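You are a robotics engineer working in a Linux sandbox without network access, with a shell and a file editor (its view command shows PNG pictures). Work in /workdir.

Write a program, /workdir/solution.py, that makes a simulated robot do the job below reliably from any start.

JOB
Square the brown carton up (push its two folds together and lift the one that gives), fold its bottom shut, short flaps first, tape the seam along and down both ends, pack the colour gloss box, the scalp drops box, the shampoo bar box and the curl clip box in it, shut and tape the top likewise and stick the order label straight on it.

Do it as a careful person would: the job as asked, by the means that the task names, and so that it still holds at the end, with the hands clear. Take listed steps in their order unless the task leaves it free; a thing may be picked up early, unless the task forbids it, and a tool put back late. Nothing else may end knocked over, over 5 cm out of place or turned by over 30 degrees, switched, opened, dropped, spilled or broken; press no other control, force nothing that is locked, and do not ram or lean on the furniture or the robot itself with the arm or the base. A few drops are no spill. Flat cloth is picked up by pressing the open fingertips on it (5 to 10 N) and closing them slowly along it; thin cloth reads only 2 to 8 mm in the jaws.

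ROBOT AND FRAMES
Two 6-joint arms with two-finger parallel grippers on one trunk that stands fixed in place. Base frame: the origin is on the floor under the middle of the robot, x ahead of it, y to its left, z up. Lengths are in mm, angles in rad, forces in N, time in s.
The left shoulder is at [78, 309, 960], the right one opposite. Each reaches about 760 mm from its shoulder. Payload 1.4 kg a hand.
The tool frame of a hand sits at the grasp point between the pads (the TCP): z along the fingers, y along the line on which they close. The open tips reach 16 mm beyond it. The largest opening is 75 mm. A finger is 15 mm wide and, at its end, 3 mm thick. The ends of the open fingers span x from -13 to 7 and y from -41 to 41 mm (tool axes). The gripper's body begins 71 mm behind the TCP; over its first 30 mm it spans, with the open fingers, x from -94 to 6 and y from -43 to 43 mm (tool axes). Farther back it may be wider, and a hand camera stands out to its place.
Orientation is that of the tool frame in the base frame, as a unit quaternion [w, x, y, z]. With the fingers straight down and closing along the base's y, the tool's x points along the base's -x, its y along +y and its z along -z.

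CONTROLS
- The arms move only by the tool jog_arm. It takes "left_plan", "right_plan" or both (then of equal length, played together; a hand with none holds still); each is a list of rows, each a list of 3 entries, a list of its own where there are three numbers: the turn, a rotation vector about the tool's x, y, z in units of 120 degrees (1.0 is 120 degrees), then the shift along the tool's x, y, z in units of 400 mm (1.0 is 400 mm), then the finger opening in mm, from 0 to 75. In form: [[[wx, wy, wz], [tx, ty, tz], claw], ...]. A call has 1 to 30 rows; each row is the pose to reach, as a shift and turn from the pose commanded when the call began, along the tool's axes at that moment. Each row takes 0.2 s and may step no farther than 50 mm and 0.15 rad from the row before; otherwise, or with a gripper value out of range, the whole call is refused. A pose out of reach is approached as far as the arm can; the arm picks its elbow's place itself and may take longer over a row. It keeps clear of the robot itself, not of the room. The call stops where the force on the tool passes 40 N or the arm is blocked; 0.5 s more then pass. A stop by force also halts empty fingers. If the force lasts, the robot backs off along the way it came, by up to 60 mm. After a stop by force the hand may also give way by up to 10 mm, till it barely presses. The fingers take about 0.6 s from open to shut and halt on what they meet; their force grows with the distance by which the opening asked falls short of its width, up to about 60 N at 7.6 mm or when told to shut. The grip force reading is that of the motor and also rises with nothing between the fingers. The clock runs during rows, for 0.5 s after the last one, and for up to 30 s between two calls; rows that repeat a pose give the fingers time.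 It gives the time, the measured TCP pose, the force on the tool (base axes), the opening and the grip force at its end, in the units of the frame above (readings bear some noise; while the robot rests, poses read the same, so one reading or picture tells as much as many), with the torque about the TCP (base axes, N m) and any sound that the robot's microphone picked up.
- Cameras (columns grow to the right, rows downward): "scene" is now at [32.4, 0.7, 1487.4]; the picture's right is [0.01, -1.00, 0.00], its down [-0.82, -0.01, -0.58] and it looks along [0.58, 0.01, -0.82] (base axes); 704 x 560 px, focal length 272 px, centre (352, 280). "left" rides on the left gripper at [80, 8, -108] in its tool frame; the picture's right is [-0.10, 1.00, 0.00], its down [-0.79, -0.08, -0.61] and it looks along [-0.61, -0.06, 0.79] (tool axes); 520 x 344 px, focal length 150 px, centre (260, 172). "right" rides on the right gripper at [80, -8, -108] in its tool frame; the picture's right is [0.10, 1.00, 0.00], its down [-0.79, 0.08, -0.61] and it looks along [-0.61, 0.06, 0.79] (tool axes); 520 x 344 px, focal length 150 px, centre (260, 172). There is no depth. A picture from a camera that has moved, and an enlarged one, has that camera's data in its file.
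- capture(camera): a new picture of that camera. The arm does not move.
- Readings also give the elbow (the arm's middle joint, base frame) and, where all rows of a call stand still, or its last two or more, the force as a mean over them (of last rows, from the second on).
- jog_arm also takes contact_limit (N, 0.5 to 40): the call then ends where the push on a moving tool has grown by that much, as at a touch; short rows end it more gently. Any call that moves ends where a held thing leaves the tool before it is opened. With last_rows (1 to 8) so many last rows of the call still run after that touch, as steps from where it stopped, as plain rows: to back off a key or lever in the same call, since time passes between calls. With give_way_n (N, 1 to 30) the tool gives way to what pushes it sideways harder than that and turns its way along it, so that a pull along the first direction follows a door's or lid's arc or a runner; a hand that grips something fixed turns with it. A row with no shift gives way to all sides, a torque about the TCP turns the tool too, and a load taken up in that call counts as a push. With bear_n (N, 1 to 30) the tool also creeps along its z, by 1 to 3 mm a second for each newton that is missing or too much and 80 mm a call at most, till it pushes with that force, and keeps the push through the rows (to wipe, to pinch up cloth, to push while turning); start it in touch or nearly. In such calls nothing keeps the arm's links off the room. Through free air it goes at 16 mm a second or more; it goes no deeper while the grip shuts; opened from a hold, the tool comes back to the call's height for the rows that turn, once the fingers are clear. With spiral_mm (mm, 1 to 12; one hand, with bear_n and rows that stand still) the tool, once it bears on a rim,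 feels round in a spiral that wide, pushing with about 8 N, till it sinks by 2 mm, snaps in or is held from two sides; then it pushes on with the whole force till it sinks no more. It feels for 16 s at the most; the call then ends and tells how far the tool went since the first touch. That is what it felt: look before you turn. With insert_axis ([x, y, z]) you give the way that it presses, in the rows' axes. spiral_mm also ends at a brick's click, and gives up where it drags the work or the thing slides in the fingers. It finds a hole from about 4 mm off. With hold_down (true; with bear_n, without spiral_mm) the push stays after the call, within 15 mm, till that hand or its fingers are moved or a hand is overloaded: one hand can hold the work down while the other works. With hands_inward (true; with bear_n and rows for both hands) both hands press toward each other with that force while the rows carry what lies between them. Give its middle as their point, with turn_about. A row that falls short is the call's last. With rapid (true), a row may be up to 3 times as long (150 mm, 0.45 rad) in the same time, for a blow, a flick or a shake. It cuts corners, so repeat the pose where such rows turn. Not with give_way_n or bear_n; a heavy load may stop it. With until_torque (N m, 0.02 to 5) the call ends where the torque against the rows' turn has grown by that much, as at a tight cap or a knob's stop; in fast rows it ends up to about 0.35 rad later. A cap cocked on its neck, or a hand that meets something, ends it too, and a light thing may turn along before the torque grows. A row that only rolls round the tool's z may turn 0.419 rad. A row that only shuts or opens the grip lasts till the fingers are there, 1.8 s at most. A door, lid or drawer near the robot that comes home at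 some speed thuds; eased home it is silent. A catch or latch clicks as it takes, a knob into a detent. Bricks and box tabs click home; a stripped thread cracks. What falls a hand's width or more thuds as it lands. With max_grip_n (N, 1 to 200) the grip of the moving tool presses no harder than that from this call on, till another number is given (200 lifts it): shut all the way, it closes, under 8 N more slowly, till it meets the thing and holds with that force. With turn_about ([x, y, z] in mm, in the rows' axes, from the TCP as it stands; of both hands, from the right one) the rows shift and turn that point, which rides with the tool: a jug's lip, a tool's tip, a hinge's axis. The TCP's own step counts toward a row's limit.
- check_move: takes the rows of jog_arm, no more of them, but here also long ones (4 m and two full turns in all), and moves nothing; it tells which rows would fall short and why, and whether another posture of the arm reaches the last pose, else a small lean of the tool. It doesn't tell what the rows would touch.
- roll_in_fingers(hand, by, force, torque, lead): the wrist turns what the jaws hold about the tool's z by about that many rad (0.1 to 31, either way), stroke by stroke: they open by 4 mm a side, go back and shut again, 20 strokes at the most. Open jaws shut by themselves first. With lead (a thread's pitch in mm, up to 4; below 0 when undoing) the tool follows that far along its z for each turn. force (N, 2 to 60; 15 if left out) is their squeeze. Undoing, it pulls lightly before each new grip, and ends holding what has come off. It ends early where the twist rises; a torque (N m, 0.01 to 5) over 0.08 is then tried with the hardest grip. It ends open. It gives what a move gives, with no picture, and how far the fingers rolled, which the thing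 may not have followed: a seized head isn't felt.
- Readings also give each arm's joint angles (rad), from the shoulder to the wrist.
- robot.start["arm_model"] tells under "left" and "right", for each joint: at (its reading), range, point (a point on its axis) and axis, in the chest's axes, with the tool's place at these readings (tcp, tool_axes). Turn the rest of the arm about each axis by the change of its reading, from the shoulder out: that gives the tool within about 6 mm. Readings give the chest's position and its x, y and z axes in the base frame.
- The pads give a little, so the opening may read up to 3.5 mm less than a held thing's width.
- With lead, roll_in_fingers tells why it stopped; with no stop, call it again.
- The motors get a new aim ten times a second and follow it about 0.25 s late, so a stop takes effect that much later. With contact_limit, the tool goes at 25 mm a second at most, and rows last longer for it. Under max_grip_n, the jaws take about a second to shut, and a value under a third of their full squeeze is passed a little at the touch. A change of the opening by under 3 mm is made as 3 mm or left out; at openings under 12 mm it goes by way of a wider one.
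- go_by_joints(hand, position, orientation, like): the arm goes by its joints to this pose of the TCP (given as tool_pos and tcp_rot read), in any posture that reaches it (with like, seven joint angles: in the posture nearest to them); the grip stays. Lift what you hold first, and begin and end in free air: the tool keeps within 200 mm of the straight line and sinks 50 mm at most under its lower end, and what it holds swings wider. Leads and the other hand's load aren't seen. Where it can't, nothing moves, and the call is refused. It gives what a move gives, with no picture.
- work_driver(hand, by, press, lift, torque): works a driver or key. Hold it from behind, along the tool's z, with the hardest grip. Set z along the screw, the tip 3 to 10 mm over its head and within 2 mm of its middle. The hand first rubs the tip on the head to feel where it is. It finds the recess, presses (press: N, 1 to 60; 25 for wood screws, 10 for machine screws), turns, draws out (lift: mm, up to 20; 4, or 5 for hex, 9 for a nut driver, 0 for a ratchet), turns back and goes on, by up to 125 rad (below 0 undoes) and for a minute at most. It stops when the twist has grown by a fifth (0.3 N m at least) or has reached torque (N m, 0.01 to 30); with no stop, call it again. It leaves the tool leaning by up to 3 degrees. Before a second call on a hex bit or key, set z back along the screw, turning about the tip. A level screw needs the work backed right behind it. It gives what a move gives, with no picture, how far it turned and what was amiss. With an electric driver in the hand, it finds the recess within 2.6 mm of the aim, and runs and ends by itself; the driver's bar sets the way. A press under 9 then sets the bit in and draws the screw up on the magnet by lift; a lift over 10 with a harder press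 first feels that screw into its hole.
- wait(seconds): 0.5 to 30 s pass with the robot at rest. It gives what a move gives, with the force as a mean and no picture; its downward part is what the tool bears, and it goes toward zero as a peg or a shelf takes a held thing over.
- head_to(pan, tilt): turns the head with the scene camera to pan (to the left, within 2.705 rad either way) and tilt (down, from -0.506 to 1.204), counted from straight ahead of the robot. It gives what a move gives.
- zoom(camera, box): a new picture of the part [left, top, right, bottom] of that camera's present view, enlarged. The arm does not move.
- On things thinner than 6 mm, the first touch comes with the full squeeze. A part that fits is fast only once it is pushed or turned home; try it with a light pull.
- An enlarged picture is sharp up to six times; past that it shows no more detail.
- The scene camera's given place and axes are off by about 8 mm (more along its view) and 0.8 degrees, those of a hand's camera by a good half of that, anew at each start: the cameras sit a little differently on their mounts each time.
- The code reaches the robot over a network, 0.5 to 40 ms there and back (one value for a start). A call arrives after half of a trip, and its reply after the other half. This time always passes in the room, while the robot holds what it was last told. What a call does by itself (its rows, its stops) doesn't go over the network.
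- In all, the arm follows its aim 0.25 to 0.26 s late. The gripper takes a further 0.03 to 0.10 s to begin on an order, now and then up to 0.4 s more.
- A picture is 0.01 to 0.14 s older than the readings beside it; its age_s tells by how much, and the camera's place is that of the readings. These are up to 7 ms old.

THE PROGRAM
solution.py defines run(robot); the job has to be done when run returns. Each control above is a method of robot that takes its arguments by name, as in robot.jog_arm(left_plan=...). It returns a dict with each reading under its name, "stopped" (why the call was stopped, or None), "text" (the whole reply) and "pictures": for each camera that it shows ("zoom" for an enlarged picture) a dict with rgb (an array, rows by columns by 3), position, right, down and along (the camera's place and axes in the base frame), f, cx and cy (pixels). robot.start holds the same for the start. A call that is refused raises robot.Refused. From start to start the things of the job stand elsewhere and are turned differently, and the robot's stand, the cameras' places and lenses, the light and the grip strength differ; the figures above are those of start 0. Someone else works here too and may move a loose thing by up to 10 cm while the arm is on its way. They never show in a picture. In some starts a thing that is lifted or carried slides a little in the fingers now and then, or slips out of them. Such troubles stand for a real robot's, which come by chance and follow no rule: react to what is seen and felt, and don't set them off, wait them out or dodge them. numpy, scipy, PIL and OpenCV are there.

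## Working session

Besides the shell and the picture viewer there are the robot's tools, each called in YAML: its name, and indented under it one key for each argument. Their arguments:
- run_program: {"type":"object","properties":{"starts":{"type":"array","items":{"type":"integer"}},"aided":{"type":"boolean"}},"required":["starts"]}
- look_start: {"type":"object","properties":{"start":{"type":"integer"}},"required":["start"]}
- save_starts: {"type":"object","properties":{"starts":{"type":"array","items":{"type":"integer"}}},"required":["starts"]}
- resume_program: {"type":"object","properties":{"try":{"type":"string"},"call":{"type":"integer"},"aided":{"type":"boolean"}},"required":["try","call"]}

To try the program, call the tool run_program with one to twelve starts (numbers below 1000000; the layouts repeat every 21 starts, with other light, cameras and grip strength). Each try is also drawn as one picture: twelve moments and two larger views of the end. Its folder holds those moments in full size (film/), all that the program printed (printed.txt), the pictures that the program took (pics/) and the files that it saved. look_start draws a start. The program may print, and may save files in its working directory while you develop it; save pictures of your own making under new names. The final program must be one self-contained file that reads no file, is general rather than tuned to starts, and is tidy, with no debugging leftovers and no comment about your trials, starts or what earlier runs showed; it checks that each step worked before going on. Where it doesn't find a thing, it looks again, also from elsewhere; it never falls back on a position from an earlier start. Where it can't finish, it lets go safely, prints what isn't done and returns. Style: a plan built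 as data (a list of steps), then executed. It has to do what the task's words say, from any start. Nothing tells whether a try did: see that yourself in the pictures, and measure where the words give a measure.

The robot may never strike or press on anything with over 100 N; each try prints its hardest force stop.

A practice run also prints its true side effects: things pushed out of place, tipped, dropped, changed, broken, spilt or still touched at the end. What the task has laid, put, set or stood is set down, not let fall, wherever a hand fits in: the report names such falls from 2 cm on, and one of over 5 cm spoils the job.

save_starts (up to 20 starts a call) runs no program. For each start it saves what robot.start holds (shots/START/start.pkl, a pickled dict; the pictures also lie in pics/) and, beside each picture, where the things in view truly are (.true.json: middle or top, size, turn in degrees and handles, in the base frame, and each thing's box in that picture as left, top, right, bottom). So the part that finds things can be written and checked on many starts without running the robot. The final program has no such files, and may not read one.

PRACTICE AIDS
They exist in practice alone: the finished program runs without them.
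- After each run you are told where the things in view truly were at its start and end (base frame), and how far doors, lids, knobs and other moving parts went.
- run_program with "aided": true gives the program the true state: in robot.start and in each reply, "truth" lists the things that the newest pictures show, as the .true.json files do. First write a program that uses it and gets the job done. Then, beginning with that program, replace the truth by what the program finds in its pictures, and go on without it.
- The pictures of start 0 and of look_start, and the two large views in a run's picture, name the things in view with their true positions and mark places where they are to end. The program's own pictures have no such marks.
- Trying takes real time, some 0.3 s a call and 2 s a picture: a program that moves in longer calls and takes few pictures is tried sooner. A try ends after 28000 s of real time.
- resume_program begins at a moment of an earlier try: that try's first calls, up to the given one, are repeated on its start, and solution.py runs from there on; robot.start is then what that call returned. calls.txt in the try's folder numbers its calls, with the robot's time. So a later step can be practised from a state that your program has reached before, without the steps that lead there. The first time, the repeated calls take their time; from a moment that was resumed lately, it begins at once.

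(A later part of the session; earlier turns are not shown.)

```bash
cd /workdir; grep -n "hand_spheres\|TRUNK\|\.aim(\|back_off\|apart(" src/*.py | cut -c1-190; cat src/70_carton.py
```

```text
src/20_arms.py:126:def hand_spheres(hand, grip):
src/20_arms.py:186:        local = np.vstack([hand_spheres(self.hand, round(grip)), (self.load if loaded else Load()).spheres])
src/20_arms.py:228:def apart(a, b):
src/20_arms.py:387:    def back_off(self, hand, solids):
src/20_arms.py:394:            return sum(np.minimum(gaps(arm.spheres_at(way), solids), 10).sum() + min(apart(arm.spheres_at(way), beside), 45)
src/20_arms.py:397:        if gaps(arm.spheres_at(arm.goal), solids).min() < 20 or apart(arm.spheres_at(arm.goal), beside) < 40:
src/20_arms.py:435:            if all(paths.values()) and all(apart(*(self.arms[h].spheres(path[int(f * (len(path) - 1))], goals[h].grip) for h, path in paths.items())) > 70
src/20_arms.py:462:                    self.back_off(hand, solids)
src/30_things.py:10:TRUNK = [standing(0, 0, 0, 0, (100, 100, 1550)), standing(10, 0, 832, 0, (304, 864, 29))]
src/60_job.py:34:        solids = TRUNK + [thing.bears(part) for name, thing in self.things.items() if name not in without for part in kind_for(name, thing).bulk]
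src/60_job.py:40:        return self.solids(name, "table", *((GUN, "label feeder") if name == LABEL else ()))[len(TRUNK):] + goods
src/60_job.py:80:                yield from (np.interp(apart(a, b), (-25, 12, 50), (-1, 0.5, 1)) for a, b in zip(one[2], other[2]))
src/60_job.py:121:    own = np.vstack([hand_spheres(hand, round(arm.goal.grip))[:-3], arm.load.spheres])
src/60_job.py:135:        yield min(gaps(arm.spheres_at(way), solids).min() / 25, apart(arm.spheres_at(way), other) / 60)
src/62_survey.py:14:UNSEEN = TRUNK + [standing(800, 0, 0, 0, (1150, 2000, 835)), standing(800, -250, 0, 0, (440, 700, 1030))]
src/64_carry.py:31:        spheres = hand_spheres("right", 66)
src/64_carry.py:174:    return job.aim(lambda h, R: [(touching(courses[h][k], -EZ, R), among[k]) for k in (0, -1)], dict.fromkeys(courses, downward(48)))
src/70_carton.py:235:        R, ease = job.aim(lambda h, axes: [(self.touch(h, axes, *mark), solids) for mark, solids in zip(marks, among)], options)
src/72_flaps.py:103:    return job.aim(lambda h, axes: [(touches[h][k].on(carton, axes, push=push), solids) for (k, push), solids in zip(marks, among)], options)
src/72_flaps.py:221:    R = feasible(job.aim(lambda h, axes: [(at(axes, above, 44), among) if h == "left" else (beside, TRUNK) for above in (0, 30, 60)],
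src/78_label.py:89:        return [(touching(point, -EZ, R), solids) if h == hand else (other.goal, TRUNK) for point in points[:4:3] + points[-4::3]]
src/78_label.py:91:    R, ease = job.aim(stations, {hand: downward(48), other.hand: [other.goal.R]})
src/80_plan.py:47:            body.back_off(hand, job.solids())
# ---------------------------------------------------------------- squaring and turning the carton

WORK_YAW = 105.0
# The right fingertip's way: its angle and radius about the lower layer's right crease, the hand's tilt, its push and its height.
ARC = [(0, 142, 25, 2, -6), (6, 141, 25, 3), (13, 141, 32, 3), (21, 141, 45, 3),
       (30, 135, None, 3), (42, 125, None, 3), (60, 120, None, 1), (80, 120, None, 1), (100, 120, None, 1)]


class Squaring:
    """The hands' places for squaring a flat carton: the left one pins the ledge by which the lower layer's flap
    stands out, and so holds the left fold, while the right one pushes the right fold toward it and lifts it."""

    def __init__(self, flat):
        self.along = along = unit(level(flat.along))
        self.away = away = np.cross(along, EZ)
        left_fold, self.hinge = (level(crease) + TABLE * EZ for crease in flat.creases()[:2])
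        self.ledge = left_fold - 115 * along - (HEIGHT / 2 + FLAP) * away
        self.pin = frame(0.75 * away - 0.4 * along - EZ, y=away)
        self.slant = frame(0.3 * away + 0.7 * along - 0.7 * EZ, x=-away)

    def pinning(self, depth, height, force=ZERO):
        return tip_at(self.ledge + depth * self.away + height * EZ, self.pin, force=force)

    def pushing(self, angle, radius, tilt=None, push=0.0, height=0.0):
        R = self.slant if tilt is None else frame(sin(tilt) * self.along - cos(tilt) * EZ, x=-self.away)
        point = self.hinge + radius * (sin(angle) * EZ - cos(angle) * self.along) + height * EZ
        return tip_at(point, R, force=push * (self.along + EZ / 3))


def squaring_eases(job, flat):
    plan, around, loose = Squaring(flat), job.solids("carton"), job.solids("carton", "table")
    yield (plan.ledge[0] - job.top()[0, 0]) / 20
    yield from job.body.eases("right", [(way, around) for way in (plan.pushing(0, 166, 25), plan.pushing(21, 141, 45), plan.pushing(137, 110))])
    yield from job.body.eases("left", [(plan.pinning(-8, 4), around)])
    yield from (clearance(flat.sheared(angle).solids(), loose) / 10 for angle in (2, 135))


def lay_ready(job):
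    """Slide the flat carton to where it can be squared and bent past square without touching anything."""
    for _ in range(4):
        start = measure(job)
        if least(squaring_eases(job, start)) > 0.55:
            return
        options = [(norm(shift[:2]) / 400 + abs(yaw - start.yaw) / 200, start.placed(*start.centre[:2] + shift, yaw))
                   for shift in grid((-60, 121, 10), (-90, 121, 10)) for yaw in range(75, 111, 5)]
        goal, ease = best_of(options, lambda flat: squaring_eases(job, flat))
        log('lay', place_of(start), '->', place_of(goal), round(ease, 2))
        if ease < least(squaring_eases(job, start)) + 0.15:
            break
        course = [start.placed(*place_of(start) + f * (place_of(goal) - place_of(start))) for f in np.linspace(0, 1, 5)]
        drag(job, "carton", {hand: [there.shell.at(115 * side, 3, 0) for there in course] for hand, side in SIDE.items()}, 6)
        job.carton = goal
    feasible((None, least(squaring_eases(job, measure(job)))), "square the carton")


def pin_ledge(job, plan, height):
    """Feel for the table, go at this height above it up to the upper layer's edge and press down; gives how high the fingertip then rests."""
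    body = job.body
    for _ in range(3):
        body.move(plan.pinning(-8, 15), step=8, exact=2)
        body.move(plan.pinning(-8, 0, -2 * EZ), step=2, hold=2, tag='table')
        if norm(level(body.left.p - body.left.goal.p)) < 7:
            break
    table = body.left.tip[2] - TABLE
    for depth in (-8, -3, 1, 5, 8):
        body.move(plan.pinning(depth, table + height), exact=3)
    body.move(plan.pinning(8, table + 3, 2 * plan.away - 12 * EZ), hold=2, tag='press')
    return body.left.tip[2] - TABLE - table


def opens(job, flat):
    """Whether the carton that was so flat has begun to open; it may instead have stayed as it was, or been tilted as a whole."""
    picture = clear_picture(job, flat.solids(), 600, ())
    shapes = [(flat.sheared(angle), rot(flat.along, -tilt)) for angle, tilt in ((22, 0), (20, 3), (2, 0), (2, 20))]
    fits = [fit_carton(job, shape.put(shape.centre, R @ shape.axes), picture, (), 6) for shape, R in shapes]
    log('  opens', [(round(carton.angle), round(score, 2)) for carton, score in fits]); see(job, snap=False)
    return max(fits, key=lambda pair: pair[1])[0].angle > 12


def lift_fold(job, plan, first):
    """Push the right fold toward the pinned one and lift it, from this point of its arc on; whether it gives."""
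    body = job.body
    if first == 0:
        body.move(right=plan.pushing(0, 166, 25, height=15), step=8, exact=1)
        body.move(right=plan.pushing(0, 166, 25, height=-6), step=3, hold=2)
    body.move(right=plan.pushing(*ARC[first]), step=4, hold=2, tag='touch')
    if first == 0 and (body.right.goal.p - body.right.p) @ plan.along < 3:
        return False
    if first < 3:
        body.move(right=[plan.pushing(*point) for point in ARC[first + 1:4]], step=3, turn=2, hold=1, tag='lift')
        if not opens(job, job.carton):
            body.move(right=[plan.pushing(*point) for point in ARC[2:0:-1]], step=6)
            return False
    body.move(right=[plan.pushing(*point) for point in ARC[max(first, 4):]], step=8, turn=3)
    return True


def square_up(job):
    """Open the carton and bend it past square, so that its creases spring back to square. The ledge is narrow, and may take some tries."""
    body, height = job.body, 6.0
    for _ in range(6):
        if measure(job, *(job.carton.sheared(angle) for angle in (2, 20, 40, 60, 80, 95)), shear=8).angle < 12:
            lay_ready(job)
        start = job.carton
        if start.angle > 80:
            return
        plan = Squaring(start)
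        first = max((k for k, point in enumerate(ARC) if point[0] < start.angle - 12), default=0)
        angle, _, tilt = ARC[first][:3]
        ready = plan.pushing(angle, 166 + 14 * (first > 0), tilt, height=35 * (first < 2))
        job.travel(left=plan.pinning(-12, 35), right=ready)
        rest = pin_ledge(job, plan, height)
        if 1.5 < rest < 7.5 and lift_fold(job, plan, first):
            body.move(right=[plan.pushing(120, 112), plan.pushing(137, 110)], step=8, hold=2, tag='over')
            job.carton, ready = start.sheared(88), plan.pushing(60, 150)
            body.wait(7)
            body.move(right=[plan.pushing(angle, 110) for angle in (120, 100, 80, 60)], step=12)
        else:
            log('MISS', round(rest, 1), height)
            height += 0.8 * np.sign(4 - rest)
        body.move([plan.pinning(8, 18), plan.pinning(-35, 30)], ready, step=10)
    raise Failed("the carton does not open")


def on_flap(flap, hold, grip, off=0):
    """The jaws on a flap, or drawn so far off it: so far along it, slanted so much in its plane, and with the camera to this side."""
    shift, slant, side = hold
    along, normal, out = flap.axes.T
    return Way(flap.at(shift, 0, 10 + off), frame(sin(slant) * along - cos(slant) * out, y=side * normal), grip, ZERO, ZERO)


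def raising(start, xy, yaw, rising):
    """The poses through which the carton is led to this place; a rising one turns up over its far edge on the way.

    While it lies, its upper flap is bent up a little, so that the hand is clear of the robot.
    """
    axis, twist, course = unit(level(start.along)), wrap(yaw - start.yaw, 180), []
    for angle, share, lift in ((0, 0, 0), (15, 0.1, 14), (30, 0.4, 24), (55, 0.8, 30), (78, 1, 26), (90, 1, 16), (90, 1, -3)):
        there = start.put(start.centre[:2] + share * (xy - start.centre[:2]), rot(EZ, share * twist) @ rot(axis, rising * angle) @ start.axes)
        there = replace(there, centre=there.centre + lift * EZ)
        course.append(there.folded(["back"], BOTTOM, -15) if abs(there.axes[2, 2]) < 0.1 else there)
    return course


def skewed(carton):
    return [carton.put(carton.centre, angle=angle) for angle in (54, 66, 78, 102)]


def lead_by_flap(job, start):
    """Take the open carton by a flap, which leaves it square, and stand it on the flaps of its top at the work spot.

    Where no hold reaches through all of that, it is only slid there as it lies.
    """
    body, key, lying = job.body, ("back", BOTTOM), start.axes[2, 2] > -0.9
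    around, loose = job.solids("carton"), job.solids("carton", "table")
    gripped, options = raising(start, job.work_spot, WORK_YAW, lying)[0].flap(*key), []
    for dx, dy, yaw, rising in product((0, 20, 40), (0, -20, 20, -40, 40), (WORK_YAW, 95), {lying, False}):
        course = raising(start, job.work_spot + (dx + 60 * (lying and not rising), dy), yaw, rising)
        cost = (dx + abs(dy)) / 200 + (WORK_YAW - yaw) / 100 + 0.7 * (lying and not rising)
        room = min(clearance(there.solids(), loose) for there in course[2:]) / 12
        among = [(there.flap(*key), around + [s for s in there.solids() if norm(s.centre - there.flap(*key).centre) > 1]) for there in course]
        options += [(cost + (abs(shift) + abs(slant)) / 500, (hand, (shift, slant, side), course, room, among))
                    for hand, shift, slant, side in product(SIDE, (0, -25, 25, -50, 50), range(-60, 61, 10), (1, -1))]

    def nearing(hold, off):
        return replace(on_flap(start.flap(*key), hold, 50, off), R=on_flap(gripped, hold, 0).R)

    def checks(option):
        hand, hold, _, room, among = option
        yield room
        yield gaps(body.arms[hand].spheres_at(on_flap(among[-1][0], hold, 4))[16:], [among[-1][0]]).min() / 8
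        yield from body.eases(hand, [(on_flap(flap, hold, 4), solids) for flap, solids in among[1:-1]])
        yield from body.eases(hand, [(on_flap(among[-1][0], hold, 50, off), among[-1][1]) for off in (0, 52)])
        yield from body.eases(hand, [(nearing(hold, off), among[0][1]) for off in (0, 52)])

    found = best_of(options, checks)
    hand, hold, course, _, _ = feasible(found, "stand the carton up")
    log('hold', hand, hold, place_of(course[-1]), round(found[1], 2))
    job.travel(exact=1, **{hand: nearing(hold, 52)})
    body.move(**{hand: nearing(hold, 0)}, step=15, exact=1)
    body.move(**{hand: on_flap(gripped, hold, 0.0)}, hold=9, max_grip_n=25, tag='clamped')
    if not 1 < body.arms[hand].width < 8:
        raise Failed("the flap is not in the fingers")
    body.move(**{hand: [on_flap(there.flap(*key), hold, 0.0) for there in course[1:-1]]}, step=14, turn=5, tag='led')
    body.move(**{hand: on_flap(course[-1].flap(*key), hold, 0.0)}, step=8, turn=4, exact=1, tag='set')
    body.move(**{hand: Way(grip=50.0)}, hold=2, max_grip_n=200)
    body.move(**{hand: on_flap(course[-1].flap(*key), hold, 50, 55)}, step=15)
    job.carton = course[-1].put(course[-1].centre, flaps=start.flaps)


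def stand_up(job):
    before = []
    for _ in range(4):
        start = measure(job, *before, *skewed(job.carton), shear=3)
        if start.axes[2, 2] < -0.9 and norm(start.centre[:2] - job.work_spot) < 65 and abs(wrap(start.yaw - WORK_YAW, 180)) < 20:
            return
        lead_by_flap(job, start)
        before = [start]
    raise Failed("the carton does not stay standing")


def pinch_spots(carton, axis, point):
    """Spots on the two walls across this axis of the carton, in line with this point, for the hand on either side:
    each one's place and the way into its wall, in the carton's axes."""
    side, spots = np.sign(carton.axes[1, axis]), {}
    for hand in SIDE:
        wall = max(map(carton.wall, WALLS), key=lambda wall: -side * SIDE[hand] * wall.axes[:, 1] @ carton.axes[:, axis])
        inward = wall.axes[:, 1]
        spots[hand] = (point - ((point - wall.centre) @ inward + BOARD / 2) * inward - carton.centre) @ carton.axes, inward @ carton.axes
    return spots


@dataclass
class Lead:
    """The carton's way through some poses, led by a fingertip on each of two spots that push so hard and weigh on it so much."""
    course: list
    spots: dict
    force: float
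    weighs: tuple = (0.0,)

    def touch(self, hand, R, k, push):
        there, (place, way) = self.course[k], self.spots[hand]
        tip = touching(there.shell.at(*place), there.axes @ way, R, push)
        return replace(tip, force=tip.force - self.weighs[min(k, len(self.weighs) - 1)] * EZ) if push > 0 else tip

    def plan(self, job):
        """The tool axes for each hand, and the ease."""
        last, around = len(self.course) - 1, job.solids("carton")
        room = min(clearance(there.solids(), job.solids("carton", "table")) for there in self.course[last // 2:]) / 10
        if room < 0:
            return None, room
        marks = [(0, -25), (last, -25)] + [(k, 0) for k in {0, last // 3, 2 * last // 3, last}]
        among = [around + self.course[k].solids() for k, _ in marks]
        options = {h: [R for R in downward(72) if min(R[:, 2] @ there.axes @ way for there in self.course) > 0.25] for h, (_, way) in self.spots.items()}
        R, ease = job.aim(lambda h, axes: [(self.touch(h, axes, *mark), solids) for mark, solids in zip(marks, among)], options)
        return R, min(ease, room)

    def run(self, job):
        body, last, R = job.body, len(self.course) - 1, feasible(self.plan(job), "lead the carton")

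        def both(stations, push):
            return {h: [self.touch(h, R[h], k, push) for k in stations] for h in SIDE}

        job.travel(**{h: self.touch(h, R[h], 0, -25) for h in SIDE})
        body.move(**both([0], -7), exact=2, tag='near')
        body.move(**both([0], self.force), step=4, hold=1)
        for k in range(1, last + 1, 3):
            body.move(**both(range(k, min(k + 3, last + 1)), self.force), step=10, hold=1)
        body.move(**both([last], 0), step=4)
        body.move(**both([last], -25), step=8)
        job.carton = self.course[-1]


def shoving(start, xy, twist, axis, lift):
    course = [start.placed(*start.centre[:2] + f * (xy - start.centre[:2]), start.yaw + f * twist)
              for f in np.linspace(0, 1, 4 + int(abs(twist) / 12))]
    course[1:-1] = [replace(there, centre=there.centre + lift * EZ) for there in course[1:-1]]
    return Lead(course, pinch_spots(start, axis, start.centre + 22 * EZ), 4 + len(start.goods) / 4)


def bring(job, xy, yaw, slack=20):
    """Slide and turn the carton to this place, a stroke at a time, each by a pair of walls that face the hands.

    Where it stands well over the table's edge, on which it could catch, it is lifted a little.
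    """
    for _ in range(8):
        start = job.carton
        turn = (yaw - start.yaw + 100) % 360 - 100
        if abs(turn) < slack / 3 and norm(xy - start.centre[:2]) < slack:
            return
        options, lift = [], 9 * (job.on_table(start.solids()) < -35)
        for axis in (0, 1):
            line = azimuth(start.axes[:, axis]) % 180
            if abs(start.axes[2, axis]) < 0.1 and 25 < line < 155:
                twists = {float(np.clip(turn, min(limit - line, 0), max(180 - limit - line, 0))) for limit in (32, 42, 52, 62)}
                options += [(abs(turn - twist) / 100 + abs(line + twist / 2 - 90) / 1000, shoving(start, xy, twist, axis, lift))
                            for twist in twists if abs(twist) > 10 or twist == turn]
        feasible(best_of(options, lambda lead: [lead.plan(job)[1]], 0.6), "turn the carton").run(job)
        measure(job, shear=1)
    raise Failed("the carton does not get to its place")


def seam_way(carton):
    """Along the carton, toward the robot's left."""
    return unit(level(carton.along)) * np.sign(carton.along[1])


def nearest_yaw(carton, yaw):
    return carton.yaw + wrap(yaw - carton.yaw, 180)


def tipping(start):
    """The carton tips away from the robot onto its next face, held by its end walls near their upper far corner."""
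    axis = seam_way(start)
    away = np.cross(axis, EZ)

    def extent(carton):
        spread = np.vstack([solid.corners() for solid in carton.solids()])
        return (spread @ away).max(), spread[spread[:, 2] < TABLE + 1.5] @ away

    far, course = extent(start)[0], []
    for angle in (0, 6, 14, 24, 34, 45, 57, 70, 82, 90):
        there = start.put(start.centre[:2], rot(axis, angle) @ start.axes)
        out, feet = extent(there)
        shift = min(far - (feet.max() if angle < 90 else feet.min()), far + 100 - out)
        course.append(replace(there, centre=there.centre + shift * away))
    corner = max(start.wall("left").corners(), key=lambda point: point @ (away + EZ))
    return Lead(course, pinch_spots(start, 0, corner - 16 * (away + EZ)), 5, (0, 1.5, 1.5, 1.5, 1, 0.5))


def turn_upright(job):
    """Tip the carton over twice, each time from a place with room behind it."""
    for _ in range(4):
        start = measure(job)
        if start.axes[2, 2] > 0.9:
            return
        near = job.top()[0, 0] + 62
        places = [start.placed(x, job.work_spot[1] + dy, nearest_yaw(start, yaw)) for x, dy, yaw in product((max(near, 370), near), (0, -40, 40, -80), (90, 100))]
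        options = [(0.1 + 0.01 * k, there) for k, there in enumerate(places)] + [(0, start)]
        there = feasible(best_of(options, lambda there: [tipping(there).plan(job)[1]], 0.6), "tip the carton over")
        bring(job, there.centre[:2], there.yaw, 15)
        before = job.carton
        tipping(before).run(job)
        measure(job, before)
    raise Failed("the carton does not tip over")
```

```bash
cd /workdir; cat src/64_carry.py | sed -n 1,268p
```

```text
# ---------------------------------------------------------------- taking, carrying and dragging

PACKING_REACH = 515.0


@dataclass(eq=False)
class Hold:
    """The tool's place and axes in a thing's own axes, the thing's width there, and by how much the jaws open wider."""
    p: np.ndarray
    R: np.ndarray
    width: float
    spare: float

    def on(self, thing, share=1.0):
        return Way(thing.at(*self.p), thing.axes @ self.R, min(self.width + share * self.spare, OPEN), ZERO, ZERO)


def on_handle(lean, side, back=0):
    return Hold(HANDLE - back * EX, frame(sin(lean) * EX - cos(lean) * EZ, y=side * EY), 22, 44)


def on_box(size, shift, lean, side):
    R = frame(rot(EX, lean) @ -EZ, y=side * EX)
    return Hold(vec(0, shift * size[1], size[2] / 2 - 15) - TIP * R[:, 2], R, size[0], 24)


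def holds_of(name, size):
    """The ways to take a thing from above, each with its cost."""
    if name == GUN:
        holds = [(abs(lean) / 400 + back / 100, on_handle(lean, side, back)) for lean, side, back in product(range(-20, 41, 10), (1, -1), (0, 15, 30))]
        spheres = hand_spheres("right", 66)
        return [(cost, hold) for cost, hold in holds if gaps(np.column_stack([hold.p + spheres[:, :3] @ hold.R.T, spheres[:, 3]]), KINDS[GUN].bulk[1:]).min() > 12]
    return [(abs(shift) / 3 + abs(lean) / 600, on_box(size, shift, lean, side))
            for shift, lean, side in product((0, -0.15, 0.15, -0.3, 0.3), (0, -10, 10, -20, 20, -32, 32, -45, 45, -56, 56), (1, -1))]


def load_of(name, seat):
    if name == GUN:
        return Load(GUN_WEIGHT, seat.at(*GUN_MASS_CENTRE), np.array([(*seat.at(*sphere[:3]), sphere[3]) for sphere in GUN_SPHERES]))
    if name == LABEL:
        return Load(0.0, seat.centre, np.array([(*seat.at(x, y, -sag), 18) for x, sag in ((0, 10), (42, 28)) for y in (-22, 22)]))
    return Load(0.6, seat.centre, np.array([(*seat.at(0, f * seat.size[1], 0), 0.62 * seat.size[0]) for f in (-0.35, 0, 0.35)]))


def way_down(job, thing):
    """The shifts from its place through which a thing comes down to it; into the carton, well off the flap at the nearer end."""
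    carton = job.carton
    if not carton.holds(thing):
        return [55 * EZ, 6 * EZ]
    rim = carton.centre[2] + HEIGHT / 2 - thing.corners()[:, 2].min()
    inward = 14 * np.sign(carton.along @ (carton.centre - thing.centre)) * carton.along
    return [inward + (rim + above) * EZ for above in (FLAP + 14, FLAP / 2, -12)] + [6 * EZ]


def hold_eases(job, name, thing, hand, hold, share):
    """How easily a hand takes or leaves a thing at this place, with the jaws so far open."""
    way, solids = hold.on(thing, share), job.solids(name)
    yield from job.body.eases(hand, [(way.moved(shift), solids) for shift in (ZERO, *way_down(job, thing)[:-1])], job.carton.holds(thing))
    yield gaps(job.body.arms[hand].spheres_at(way)[:6], job.solids(name, "table")).min() / 4 + 0.6


def best_carry(job, name, thing, goals, hands=tuple(SIDE), enough=np.inf):
    """The hand, the hold and the goal, of these (cost, goal) pairs, with which the thing is most easily carried; and the ease."""
    picks = [(cost, hand, hold, least(hold_eases(job, name, thing, hand, hold, 1))) for hand in hands for cost, hold in holds_of(name, thing.size)]

    def checks(option):
        hand, hold, goal, ease = option
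        yield ease
        yield from hold_eases(job, name, goal, hand, hold, 0.25)

    options = [(cost + more, (hand, hold, goal, ease)) for cost, hand, hold, ease in picks if ease > 0 for more, goal in goals]
    option, ease = best_of(options, checks, enough)
    return option and option[:3], ease


def either_way(box, cost=0.0):
    return [(cost, replace(box, axes=box.axes @ rot(EZ, turn))) for turn in (0, 180)]


def take(job, name, hand, hold):
    body, arm, known = job.body, job.body.arms[hand], job.things[name]
    job.travel(exact=1, **{hand: hold.on(known).moved(55 * EZ)})
    thing = seen_from(job, hand, name, known)
    if thing is None:
        raise Failed(f"the {name} is no longer where it was")
    body.move(**{hand: hold.on(thing).moved(26 * EZ)}, step=15, exact=1)
    body.move(**{hand: hold.on(thing)}, step=10, exact=2, tag='down')
    if arm.miss()[0] > 8:
        raise Failed(f"the fingers do not get round the {name}")
    body.move(**{hand: Way(grip=0.0)}, hold=9, max_grip_n=200 if name == GUN else 14, tag='shut')
    if abs(arm.width - hold.width + 1) > 4:
        raise Failed(f"the {name} is not in the fingers")
    job.held = Held(name, hand, hold, thing, arm.tool.local(thing))
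    arm.load = load_of(name, job.held.seat)
    del job.things[name]
    body.move(**{hand: arm.goal.moved(55 * EZ)}, step=12, hold=1, tag='lift')
    check_held(job)


def check_held(job):
    if job.slipped():
        raise Failed(f"the {job.held.name} has slipped out")


def note_fall(job):
    """What has slipped out lies about under the hand."""
    held, arm = job.held, job.body.arms[job.held.hand]
    job.things[held.name] = kind_for(held.name, held.seat).at(*place_of(arm.tool.bears(held.seat)))
    job.held, arm.load = None, Load()


def reseat(job):
    """See how the thing now sits in the fingers, unless the gripper hides most of it: it may have slid or turned between them."""
    check_held(job)
    held, arm = job.held, job.body.arms[job.held.hand]
    if held.seat.centre[0] < -40:
        return
    kind = kind_for(held.name, held.seat)
    picture = job.eyes.look(held.hand)

    def seat(v):
        return Solid(v[:3], turned(v[3:]), ZERO).bears(held.seat)

    v, score = fit(lambda v: [arm.tool.bears(seat(v)).bears(part) for part in kind.shown], np.zeros(6), (5, 1, 5, 0.01, 0.07, 0.01),
                   [picture], [], kind.tint, (16, 7, 3))
    log('   reseat', v[:3], np.degrees(v[3:]), round(score, 2)); seat_truth(job, seat(v))
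    if score > 0.6:
        held.seat = seat(v)
        arm.load = load_of(held.name, held.seat)


def put(job, goal):
    body, held, shifts = job.body, job.held, way_down(job, goal)
    hand, arm = held.hand, job.body.arms[held.hand]
    job.travel(exact=1, **{hand: held.at(goal).moved(shifts[0])})
    reseat(job)
    way = held.at(goal)
    for shift in shifts:
        body.move(**{hand: way.moved(shift)}, step=10, exact=2, tag='lower')
        check_held(job)
        if arm.miss()[0] > (25 if held.name == GUN else 14):
            raise Failed(f"the {held.name} does not get down to its place")
    arm.load = Load()
    body.move(**{hand: way.moved(ZERO, -(5 if held.name == GUN else 1.5) * EZ)}, step=3, hold=2, tag='set')
    free = replace(way, grip=min(arm.width + (40 if held.name == GUN else 12), OPEN))
    body.move(**{hand: free}, hold=2, max_grip_n=200)
    job.held, job.things[held.name] = None, goal
    body.move(**{hand: free.moved(25 * EZ)}, step=8, exact=1, tag='free')
    body.move(**{hand: [free.moved(shift) for shift in shifts[-2::-1]]}, step=15)


def put_back(job):
    """Set the held thing down where it was taken from, or as near there as there is room."""
    held, solids, others = job.held, job.solids(), job.solids("table")

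    def checks(goal):
        parts = [goal.bears(part) for part in kind_for(held.name, goal).bulk]
        yield min(job.on_table(parts) - job.on_table([held.origin]), job.on_table(parts), 0) / 10 + 1
        yield clearance(parts, others) / 5
        yield from (4 * ease for ease in job.body.eases(held.hand, [(held.at(goal).moved(shift), solids) for shift in way_down(job, goal)], True))

    goals = [(norm(shift) / 400, held.origin.moved(shift)) for shift in grid((-150, 151, 30), (-150, 151, 30), (0, 1, 1))]
    put(job, best_of(goals, checks)[0])


def carry(job, name, hand, hold, goal):
    log('carry', name, hand, hold.p, hold.R[:, 2].round(2).tolist(), place_of(job.things[name]), '->', place_of(goal))
    take(job, name, hand, hold)
    put(job, goal)


def plan_drag(job, name, courses):
    among = job.solids(), job.solids(name)
    return job.aim(lambda h, R: [(touching(courses[h][k], -EZ, R), among[k]) for k in (0, -1)], dict.fromkeys(courses, downward(48)))


def drag(job, name, courses, force):
    """Drag a thing over the table with a fingertip of one or both hands pressed on it, through each hand's points."""
    body, R = job.body, feasible(plan_drag(job, name, courses), f"drag the {name}")

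    def at(k, push):
        return {h: touching(points[k], -EZ, R[h], push) for h, points in courses.items()}

    job.travel(**at(0, -35))
    body.move(**at(0, -8), exact=2)
    body.move(**at(0, force), hold=1, tag='press')
    body.move(**{h: [touching(b, -EZ, R[h], force).moved(ZERO, force * (0.3 * unit(b - a + 1e-6) - EZ)) for a, b in zip(points, points[1:])]
                 for h, points in courses.items()}, step=6, hold=1, tag='slid')
    body.move(**at(-1, 0))
    body.move(**at(-1, -40))


def drag_box(job, name, point, shift):
    points = [point, point + shift]
    hand = max(SIDE, key=lambda h: plan_drag(job, name, {h: points})[1] - max(norm(p - shoulder_of(h)) for p in points) / 300)
    drag(job, name, {hand: points}, 8)


def draw_near(job, name, goals):
    """Drag a box to where a hand can carry it on to one of these goals, or at least toward the robot."""
    box, others = job.things[name], job.solids(name, "table")

    def checks(shift):
        yield job.on_table([box.moved(shift)]) / 15
        yield clearance([box.moved(f * shift) for f in (0.3, 0.6, 1)], others) / 8
        yield max(best_carry(job, name, box.moved(shift), goals, enough=0.6)[1], -shift[0] / 500)

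    shifts = [far * heading(way) for far in (60, 100, 140) for way in range(100, 261, 20)]
    shift = feasible(best_of([(norm(shift) / 600, shift) for shift in shifts], checks, 0.6), f"get at the {name}")
    log('draw near', name, box.centre, shift)
    drag_box(job, name, box.at(0, 0, box.size[2] / 2) - box.size[0] / 5 * unit(shift), shift)
    job.things[name] = box.moved(shift)


def handy_places(job, name, lane):
    """Free places for a box left of this line, each with its cost: the least where the left hand can take it aslant to pack it."""
    (near, _), (_, left) = job.top()
    size, others, goals = job.things[name].size, job.solids(name, "table"), []
    for x, y, turn in grid((near + 40, max(640, near + 300), 25), (lane + 20, min(left - 20, lane + 400), 25), (-20, 21, 20)):
        out = vec(x, y, 0) - level(shoulder_of("left"))
        spot = standing(x, y, TABLE, azimuth(out) - 90 + turn, size)
        if job.on_table([spot]) > 10 and spot.corners()[:, 1].min() > lane and (room := clearance([spot], others)) > 26:
            cost = max(abs(norm(out) - 420) - 70, 0) / 300 + abs(turn) / 200 + min(room, 80) / 600 + (left - y) / 1500
            goals += either_way(spot, cost + 1 - least(hold_eases(job, name, spot, "left", on_box(size, 0.15, 45, -1), 1)))
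    return goals


def plan_aside(job, name):
    return best_carry(job, name, job.things[name], handy_places(job, name, job.lane), enough=0.9)


def set_aside(job, name):
    """One move of a box toward a place left of the carton's work: a carry there, a carry to where the left hand can take it on, or a drag."""
    how, ease = plan_aside(job, name)
    if ease < 0.25:
        halfway = [(cost, goal) for cost, goal in handy_places(job, name, job.lane - 250) if cost < 1.2 and goal.centre[1] < job.lane + 40]
        how, ease = best_carry(job, name, job.things[name], halfway, enough=0.9)
    if ease < 0.25:
        draw_near(job, name, halfway)
    else:
        carry(job, name, *how)
    find(job, name)


def make_room(job):
    """Choose where the carton is to be worked on and where to be packed, and set the boxes that lie in its way aside."""
    fixed, near = job.solids("carton", "table", *BOXES), job.top()[0, 0]
    wanted = vec(420, -150) + max(near - 335, 0) * vec(1, 0.8)

    def checks(xy):
        yield (gaps(np.array([(*xy, z, 0) for z in (760, 820, 900)]), fixed).min() - 140) / 30

    spots = grid((near + 85, wanted[0] + 1, 5), (-250, -50, 10))
    job.work_spot = feasible(best_of([(norm(xy - wanted) / 300, xy) for xy in spots], checks), "stand the carton on the table")
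    ahead = max(near + 65, 380) - shoulder_of("left")[0]
    job.packing_spot = shoulder_of("left")[:2] + vec(ahead, -np.sqrt(PACKING_REACH**2 - ahead**2))
    job.lane = max(job.work_spot[1] + 190, job.packing_spot[1] + 165, job.carton.creases()[0][1] + 100)
    log('spots', job.work_spot, job.packing_spot, 'lane', job.lane)
    for name in BOXES:
        find(job, name)
    for _ in range(12):
        strays = [name for name in BOXES if job.things[name].corners()[:, 1].min() < job.lane - 12]
        if not strays:
            return
        set_aside(job, max(strays, key=lambda name: plan_aside(job, name)[1] - job.things[name].centre[0] / 5000))
    raise Failed("the boxes do not get out of the way")
```

```bash
cd /workdir; cat src/74_tape.py src/76_pack.py src/78_label.py src/80_plan.py
```

```text
# ---------------------------------------------------------------- taping

HALF = LENGTH / 2 + BOARD
WORKING_HOLD = on_handle(20, -1)


def gun_eases(job, gun):
    yield from hold_eases(job, GUN, gun, "right", WORKING_HOLD, 1)


def turn_gun_handy(job):
    """Lay the gun so that the right hand can take it the way that it works with it."""
    home, others = job.things[GUN], job.solids(GUN, "table", "carton")
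    work = np.array([(*job.work_spot, TABLE + 30, 0)])
    goals = []
    for dx, dy, yaw in grid((-210, 31, 30), (-120, 91, 30), (20, 71, 10)):
        gun = KINDS[GUN].at(home.centre[0] + dx, home.centre[1] + dy, yaw)
        parts = [gun.bears(part) for part in KINDS[GUN].bulk]
        if job.on_table(parts) > 0 and gaps(work, parts).min() > 215 and clearance(parts, others) > 25 and (ease := least(gun_eases(job, gun))) > 0.3:
            goals.append((norm((dx, dy)) / 600 + abs(yaw - home.yaw) / 300 + 1 - ease, gun))
    carry(job, GUN, *feasible(best_carry(job, GUN, home, goals, ["right"]), "turn the tape gun"))


def take_gun(job):
    gun = find(job, GUN)
    job.gun_home = job.gun_home or gun
    if least(gun_eases(job, gun)) < 0.3:
        turn_gun_handy(job)
        find(job, GUN)
    take(job, GUN, "right", WORKING_HOLD)


def return_gun(job):
    for _ in range(3):
        gun = find(job, GUN)
        if norm(gun.centre - job.gun_home.centre) < 15 and abs(wrap(gun.yaw - job.gun_home.yaw)) < 8:
            return
        carry(job, GUN, *feasible(best_carry(job, GUN, gun, [(0, job.gun_home)], ["right"]), "put the tape gun back"))
    raise Failed("the tape gun does not get back to its place")


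def rolling(job, along, above, pitch, ahead=0.0, down=0.0):
    """The gun with its roller so far along the seam and above it, its handle so steeply ahead, and pushing so hard ahead and down."""
    d = seam_way(job.carton)
    u, w = -cos(pitch) * d - sin(pitch) * EZ, cos(pitch) * EZ - sin(pitch) * d
    axes, roller, force = np.column_stack([u, w, np.cross(u, w)]), on_seam(job.carton, along, above), ahead * d - down * EZ
    way = job.held.at(Solid(roller - axes @ ROLLER, axes, ZERO), force)
    return replace(way, torque=np.cross(roller - way.p, force) / 1000)


def roll_on(job, points, **pace):
    job.body.move(right=[rolling(job, *point) for point in points], hold=1, **pace, tag='roll')
    check_held(job)
    if (job.body.right.goal.p - job.body.right.p) @ seam_way(job.carton) > 24:
        raise Failed("the tape gun is caught")


def roll_up(job):
    """Up the right end, and lightly over its edge, where the roller would else catch on the flaps' ends or leap ahead."""
    roll_on(job, [(-HALF - 12, -58, 125, 6)] * 2, step=4)
    roll_on(job, [(-HALF - 12, -6, 125, 6, -1)], step=3)
    roll_on(job, [(-HALF - 12, 24, 115), (-HALF + 10, 22, 100)], step=5, turn=4, exact=2)
    roll_on(job, [(-HALF + 10, 12, 100, 0, 6)] * 2, step=3)


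def shows_tape(picture, points, across):
    """Whether at each of these points the picture is much less blue than the bare board to the sides of it."""
    def blueness(*offsets):
        patches = [np.array(points) + offset * across for offset in offsets]
        return np.median(sample(picture.tones, picture.pixels(np.array(patches))) @ vec(0, 0, -1), axis=0)

    log('   tape', (blueness(-60, -50, 50, 60) - blueness(-12, -8, 8, 12)).round(2).tolist())
    return (blueness(-60, -50, 50, 60) - blueness(-12, -8, 8, 12) > 0.15).all()


def check_tape(job, end):
    """See that tape lies on the right half of the seam, and well down the right end."""
    job.carton = job.carton.folded(WALLS, end, 90)
    job.park()
    carton = measure(job, job.carton.folded(LONG, end, 52), shear=1)
    d = seam_way(carton)
    across = np.cross(d, EZ)
    if not shows_tape(job.eyes.look("scene", carton.centre, 400), [on_seam(carton, along) for along in range(-105, 16, 10)], across):
        raise Failed("the tape does not lie along the seam")
    picture = view(job, "right", on_seam(carton, -HALF, -30), d - 0.4 * EZ, 230, 220)
    if not shows_tape(picture, [on_seam(carton, -HALF, -below) for below in (14, 22, 30, 38, 46)], across):
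        raise Failed("the tape does not reach down the end")


def stroke(job, end):
    """Tape one end wall from below, over its edge and on along the seam, while the left hand holds the carton and its flaps."""
    body, carton = job.body, measure(job, *(job.carton.folded(LONG, end, angle) for angle in (52, 90)), shear=1)
    if min(carton.flaps[name, end] for name in LONG) < 90:
        fold_long(job, end)
    wall = max((name for name in SHORT if (name, end) not in job.taped), key=lambda name: carton.wall(name).axes[:, 1] @ heading(WORK_YAW))
    bring(job, job.work_spot, WORK_YAW + 180 * (wall == "left"), 30)
    take_gun(job)
    hold_shut(job, end, rolling(job, -32, 12, 80))
    job.travel(right=rolling(job, -HALF - 45, -58, 125))
    reseat(job)
    body.move(right=rolling(job, -HALF - 22, -58, 125), step=10, exact=2, tag='near')
    roll_up(job)
    roll_on(job, [(-60, 12, 85, 1.5, 6), (-32, 12, 80, 1.5, 6)], step=6, turn=3)
    body.move(left=[body.left.goal.moved(ZERO, ZERO), body.left.goal.moved(45 * unit(EZ - body.left.goal.R[:, 2]), ZERO)], step=15)
    job.park("left")
    roll_on(job, [(40, 12, 70, 1.5, 6)], step=8)
    body.move(right=[rolling(job, 40, 12, 70), rolling(job, 40, 55, 70)], step=8)
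    job.stroked = wall
    put_back(job)


def tape(job, end):
    if not job.stroked:
        stroke(job, end)
    wall, job.stroked = job.stroked, None
    check_tape(job, end)
    job.taped.add((wall, end))


# ---------------------------------------------------------------- packing

# Two stacks at the right end leave room to bend the left flap well past shut.
# Each box's place along the seam and aside, the height of what it lies on, and how it is tipped to keep the fingers off the wall.
SLOTS = dict(zip(BOXES, ((-42, 26, 0, 5), (-50, -26, 0, 5), (-60, 27, 36, 8), (-60, -30, 36, 8))))


def slot(carton, name, tipped=False):
    along, aside, under, tip = SLOTS[name]
    x, y, _ = on_seam(carton, along, 0, aside)
    box = standing(x, y, TABLE + 2 * BOARD + 0.75 + under, azimuth(seam_way(carton)) - 90, BOXES[name])
    return replace(box, axes=box.axes @ rot(EY, -np.sign(aside) * tip), centre=box.centre + sin(tip) * 18 * EZ) if tipped else box


def plan_packing(job, name):
    return best_carry(job, name, job.things[name], either_way(slot(job.carton, name, True)))


def pack(job, name):
    bring(job, job.packing_spot, nearest_yaw(measure(job), WORK_YAW))
    find(job, name)
    for _ in range(3):
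        if plan_packing(job, name)[1] > 0.25:
            break
        set_aside(job, name)
    how = feasible(plan_packing(job, name), f"pack the {name}")
    carry(job, name, *how)
    box = seen_from(job, how[0], name, slot(job.carton, name))
    del job.things[name]
    job.carton.goods[name] = job.carton.shell.local(box or slot(job.carton, name))




# ---------------------------------------------------------------- labelling

PINCH = vec(-42, 23, 0)
PITCHES = (0, 10, 20, 30)


def label_holds():
    """The ways to take the label by its faces, at a corner that stands off the feeder."""
    axes = [(side, frame(heading(-side * slant), y=up * EZ)) for side, slant, up in product((1, -1), (0, 15, 30, 45, 60), (1, -1))]
    return [Hold(PINCH * (1, side, 1) - R @ vec(-3, 0, TIP), R, 0, 28) for side, R in axes]


def pitched(label, pitch):
    """The label as it would point if it did not bend, with the held end pitched down so much."""
    axes = label.axes @ rot(EY, pitch)
    return Solid(label.at(PINCH[0], 0, 0) - PINCH[0] * axes[:, 0], axes, label.size)


def label_places(carton, hold):
    """The label along the seam on either long flap, with the held corner at the carton's edge."""
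    ways = unit(level(carton.along)) * [[1], [-1]]
    return [Solid(on_seam(carton, 0, 0.5) + 36 * np.sign(hold.p[1]) * np.cross(EZ, x), frame(EZ, x=x), vec(*KINDS[LABEL].size)) for x in ways]


def laying(hold, place, pitch):
    """The waypoints that bring the label down to this place, backward, so that its drooping end trails."""
    way = hold.on(pitched(place, pitch), 0)
    return [way.moved(ahead * place.axes[:, 0] + above * EZ) for ahead, above in ((15 + pitch, 65 + pitch), (5 + pitch / 2, 30 + pitch / 2), (0, 6))]


def best_laying(job, hand, hold, carton):
    """The label's place on this carton and its pitch with which this hold lays it most easily; and the ease."""
    solids = job.solids("carton", LABEL) + carton.solids()
    return best_of([(pitch / 150, (place, pitch)) for place in label_places(carton, hold) for pitch in PITCHES],
                   lambda option: job.body.eases(hand, [(way.moved(2 * EZ), solids) for way in laying(hold, *option)], True))


def plan_labelling(job):
    """The hand, its hold and pitch at the feeder, and where the carton is to stand; and the ease."""
    label, start, around = job.things[LABEL], job.carton, job.solids("carton", LABEL)
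    stands = [(0, start)] + [(0.05 + abs(twist) / 400, start.placed(*job.work_spot, start.yaw + twist)) for twist in (20, 40, 60)]

    def checks(option):
        hand, hold, pitch, there = option
        pick = hold.on(pitched(label, pitch))
        yield from job.body.eases(hand, [(way, around + there.solids()) for way in (pick, pick.moved(-45 * unit(level(pick.R[:, 2]))))], True)
        yield best_laying(job, hand, hold, there)[1]

    return best_of([(cost + pitch / 150, (hand, hold, pitch, there)) for hand, hold, pitch, (cost, there) in product(SIDE, label_holds(), PITCHES, stands)], checks)


def take_label(job):
    body, label = job.body, find(job, LABEL)
    hand, hold, pitch, there = feasible(plan_labelling(job), "take the label")
    log('LABEL', hand, np.sign(hold.p[1]), 'slant', round(azimuth(hold.R[:,2])), 'cam', round(azimuth(hold.R[:,0])), 'pitch', pitch)
    bring(job, there.centre[:2], there.yaw, 30)
    pick = hold.on(pitched(label, pitch))
    job.travel(exact=1, **{hand: pick.moved(-45 * unit(level(pick.R[:, 2])))})
    body.move(**{hand: pick}, step=10, exact=2, tag='round')
    body.move(**{hand: Way(grip=0.0)}, hold=6, tag='shut')
    body.move(**{hand: [Way(pick.p + label.axes @ shift) for shift in (vec(-20, 0, 30), vec(-50, 0, 110))]}, step=6, tag='peel')
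    job.held = Held(LABEL, hand, hold, label, Solid(pick.p, pick.R, ZERO).local(pitched(label, pitch)))
    body.arms[hand].load = load_of(LABEL, job.held.seat)
    del job.things[LABEL]


def check_feeder(job):
    label = job.held.origin
    if KINDS[LABEL].confirm(place_of(label), [job.eyes.look("scene", label.centre, 300)], job.screens(LABEL)) is not None:
        job.body.arms[job.held.hand].load, job.held, job.things[LABEL] = Load(), None, label
        raise Failed("the label is still on the feeder")


def label_on_carton(job, near, sure):
    """The label as the head sees it on the carton near this place; None if it is not there."""
    kind = replace(KINDS[LABEL], foot=near.centre[2], sure=sure)
    found = kind.confirm(place_of(near), [job.eyes.look("scene", near.centre, 300)], [])
    log('   label', near.centre, round(near.yaw, 1), found, truth_of(job, LABEL), truth_of(job, 'brown carton'))
    return None if found is None else kind.at(*found)


def plan_pressing(job, hand, points):
    """The tool axes with which a hand presses on these points, clear of the other hand; and the ease."""
    other, solids = job.body.arms[OTHER[hand]], job.solids()

    def stations(h, R):
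        return [(touching(point, -EZ, R), solids) if h == hand else (other.goal, TRUNK) for point in points[:4:3] + points[-4::3]]

    R, ease = job.aim(stations, {hand: downward(48), other.hand: [other.goal.R]})
    return R.get(hand), ease


def press_on(job, hand, points):
    """Press on one point after the other, and stay on the last."""
    R = feasible(plan_pressing(job, hand, points), "press the label down")
    job.travel(**{hand: touching(points[0], -EZ, R, -35)})
    job.body.move(**{hand: touching(points[0], -EZ, R, -8)}, exact=2, tag='near')
    job.body.move(**{hand: [touching(point, -EZ, R, push) for point in points for push in (-8, 0, 9, 9, 9, 0, -8)][:-2]}, hold=2, tag='pressed')


def lay_label(job):
    """Lay the label on the carton, set it straight by sight, and let go while the other hand tacks it down."""
    measure(job)
    if not job.held:
        take_label(job)
    body, hand, hold = job.body, job.held.hand, job.held.hold
    arm, (goal, pitch) = body.arms[hand], feasible(best_laying(job, hand, hold, job.carton), "lay the label")
    log('   lay pitch', pitch)
    job.travel(exact=1, **{hand: laying(hold, goal, pitch)[0]})
    check_feeder(job)
    body.move(**{hand: laying(hold, goal, pitch)[1:]}, step=5, exact=2, tag='laid')
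    aim, arm.load = goal, Load()
    for _ in range(3):
        seen = label_on_carton(job, goal.moved(2 * EZ), 0.6)
        if seen is None or abs(goal.local(seen).centre[1]) < 4 and abs(goal.local(seen).yaw) < 2:
            break
        aim = aim.moved(-goal.local(seen).centre[1] * goal.axes[:, 1], -goal.local(seen).yaw)
        body.move(**{hand: laying(hold, aim, pitch)[-1]}, step=3, turn=2, exact=2)
    press_on(job, OTHER[hand], [goal.at(36, 0, 0)])
    body.move(**{hand: Way(arm.goal.p + 4 * EZ, grip=12.0)}, hold=3)
    body.move(**{hand: arm.goal.moved(45 * (EZ / 4 - arm.goal.R[:, 2]))}, step=5, tag='out')
    job.held, job.things[LABEL] = None, goal
    body.move(**{OTHER[hand]: body.arms[OTHER[hand]].goal.moved(35 * EZ, ZERO)}, step=12)


def press_label(job):
    """Press the label down all over, from the tacked end on."""
    job.park()
    carton, label = measure(job), label_on_carton(job, job.things[LABEL], 0.7)
    if label is None:
        raise Failed("the label is not on the carton")
    points = [label.at(along, (-1)**k * aside, 0) for k, along in enumerate(range(48, -49, -16)) for aside in (-27, -9, 9, 27)]
    hand = max(SIDE, key=lambda hand: plan_pressing(job, hand, points)[1])
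    press_on(job, hand, points)
    job.body.move(**{hand: job.body.arms[hand].goal.moved(35 * EZ, ZERO)}, step=12)
    job.park()
    carton, label = measure(job), label_on_carton(job, label, 0.7)
    if label is None or abs(wrap(label.yaw - carton.yaw, 180)) > 6:
        raise Failed("the label is not straight on the carton")


# ---------------------------------------------------------------- the plan

ATTEMPTS = 4


@dataclass
class Step:
    what: str
    do: callable
    args: tuple = ()


PLAN = [Step("look the table over", survey),
        Step("make room for the carton", make_room),
        Step("square the carton up", square_up),
        Step("fold the bottom's short flaps", fold_short, (BOTTOM,)),
        Step("fold the bottom's long flaps", fold_long, (BOTTOM,)),
        Step("tape the bottom over one end", tape, (BOTTOM,)),
        Step("tape the bottom over the other end", tape, (BOTTOM,)),
        Step("turn the carton upright", turn_upright),
        *(Step(f"pack the {name}", pack, (name,)) for name in BOXES),
        Step("fold the top's short flaps", fold_short, (TOP,)),
        Step("fold the top's long flaps", fold_long, (TOP,)),
        Step("tape the top over one end", tape, (TOP,)),
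        Step("tape the top over the other end", tape, (TOP,)),
        Step("lay the label on the carton", lay_label),
        Step("press the label down", press_label),
        Step("put the tape gun back", return_gun)]


def let_go(job, for_good):
    """After a mishap: stop pushing, let go of what should not be held, put back what is, and take the hands away.

    The label, which would stick wherever it is put, stays in the hand while there is another try.
    """
    body = job.body
    for hand in SIDE:
        body.halt(hand)
    if job.slipped():
        note_fall(job)
    body.move(**{h: Way(grip=min(arm.width + 30, OPEN) if job.idle(h) and not arm.goal.grip and arm.width > 1 else None) for h, arm in body.arms.items()},
              hold=3)
    for hand in SIDE:
        with suppress(Crowded):
            body.back_off(hand, job.solids())
    with suppress(Failed):
        job.park(*filter(job.idle, SIDE))
    if job.held and (job.held.name != LABEL or for_good):
        put_back(job)
    job.park(*filter(job.idle, SIDE))


def attempt(job, step):
    """Whether the step was done; after a mishap it is begun again from a new look."""
    for k in range(1, ATTEMPTS + 1):
        try:
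            step.do(job, *step.args)
            return True
        except (Failed, job.body.robot.Refused) as mishap:
            print(f"{step.what}: {mishap}")
            log('MISHAP', step.what, mishap, '#', job.body.robot.n)
        for _ in range(3):
            with suppress(Failed, job.body.robot.Refused):
                let_go(job, k == ATTEMPTS)
                break
        else:
            break
    return False


def run(robot):
    job = Job(robot)
    for k, step in enumerate(PLAN):
        if not attempt(job, step):
            print("Not done: " + "; ".join(left.what for left in PLAN[k:]) + ".")
            return
    print("The carton is packed, taped and labelled.")
```

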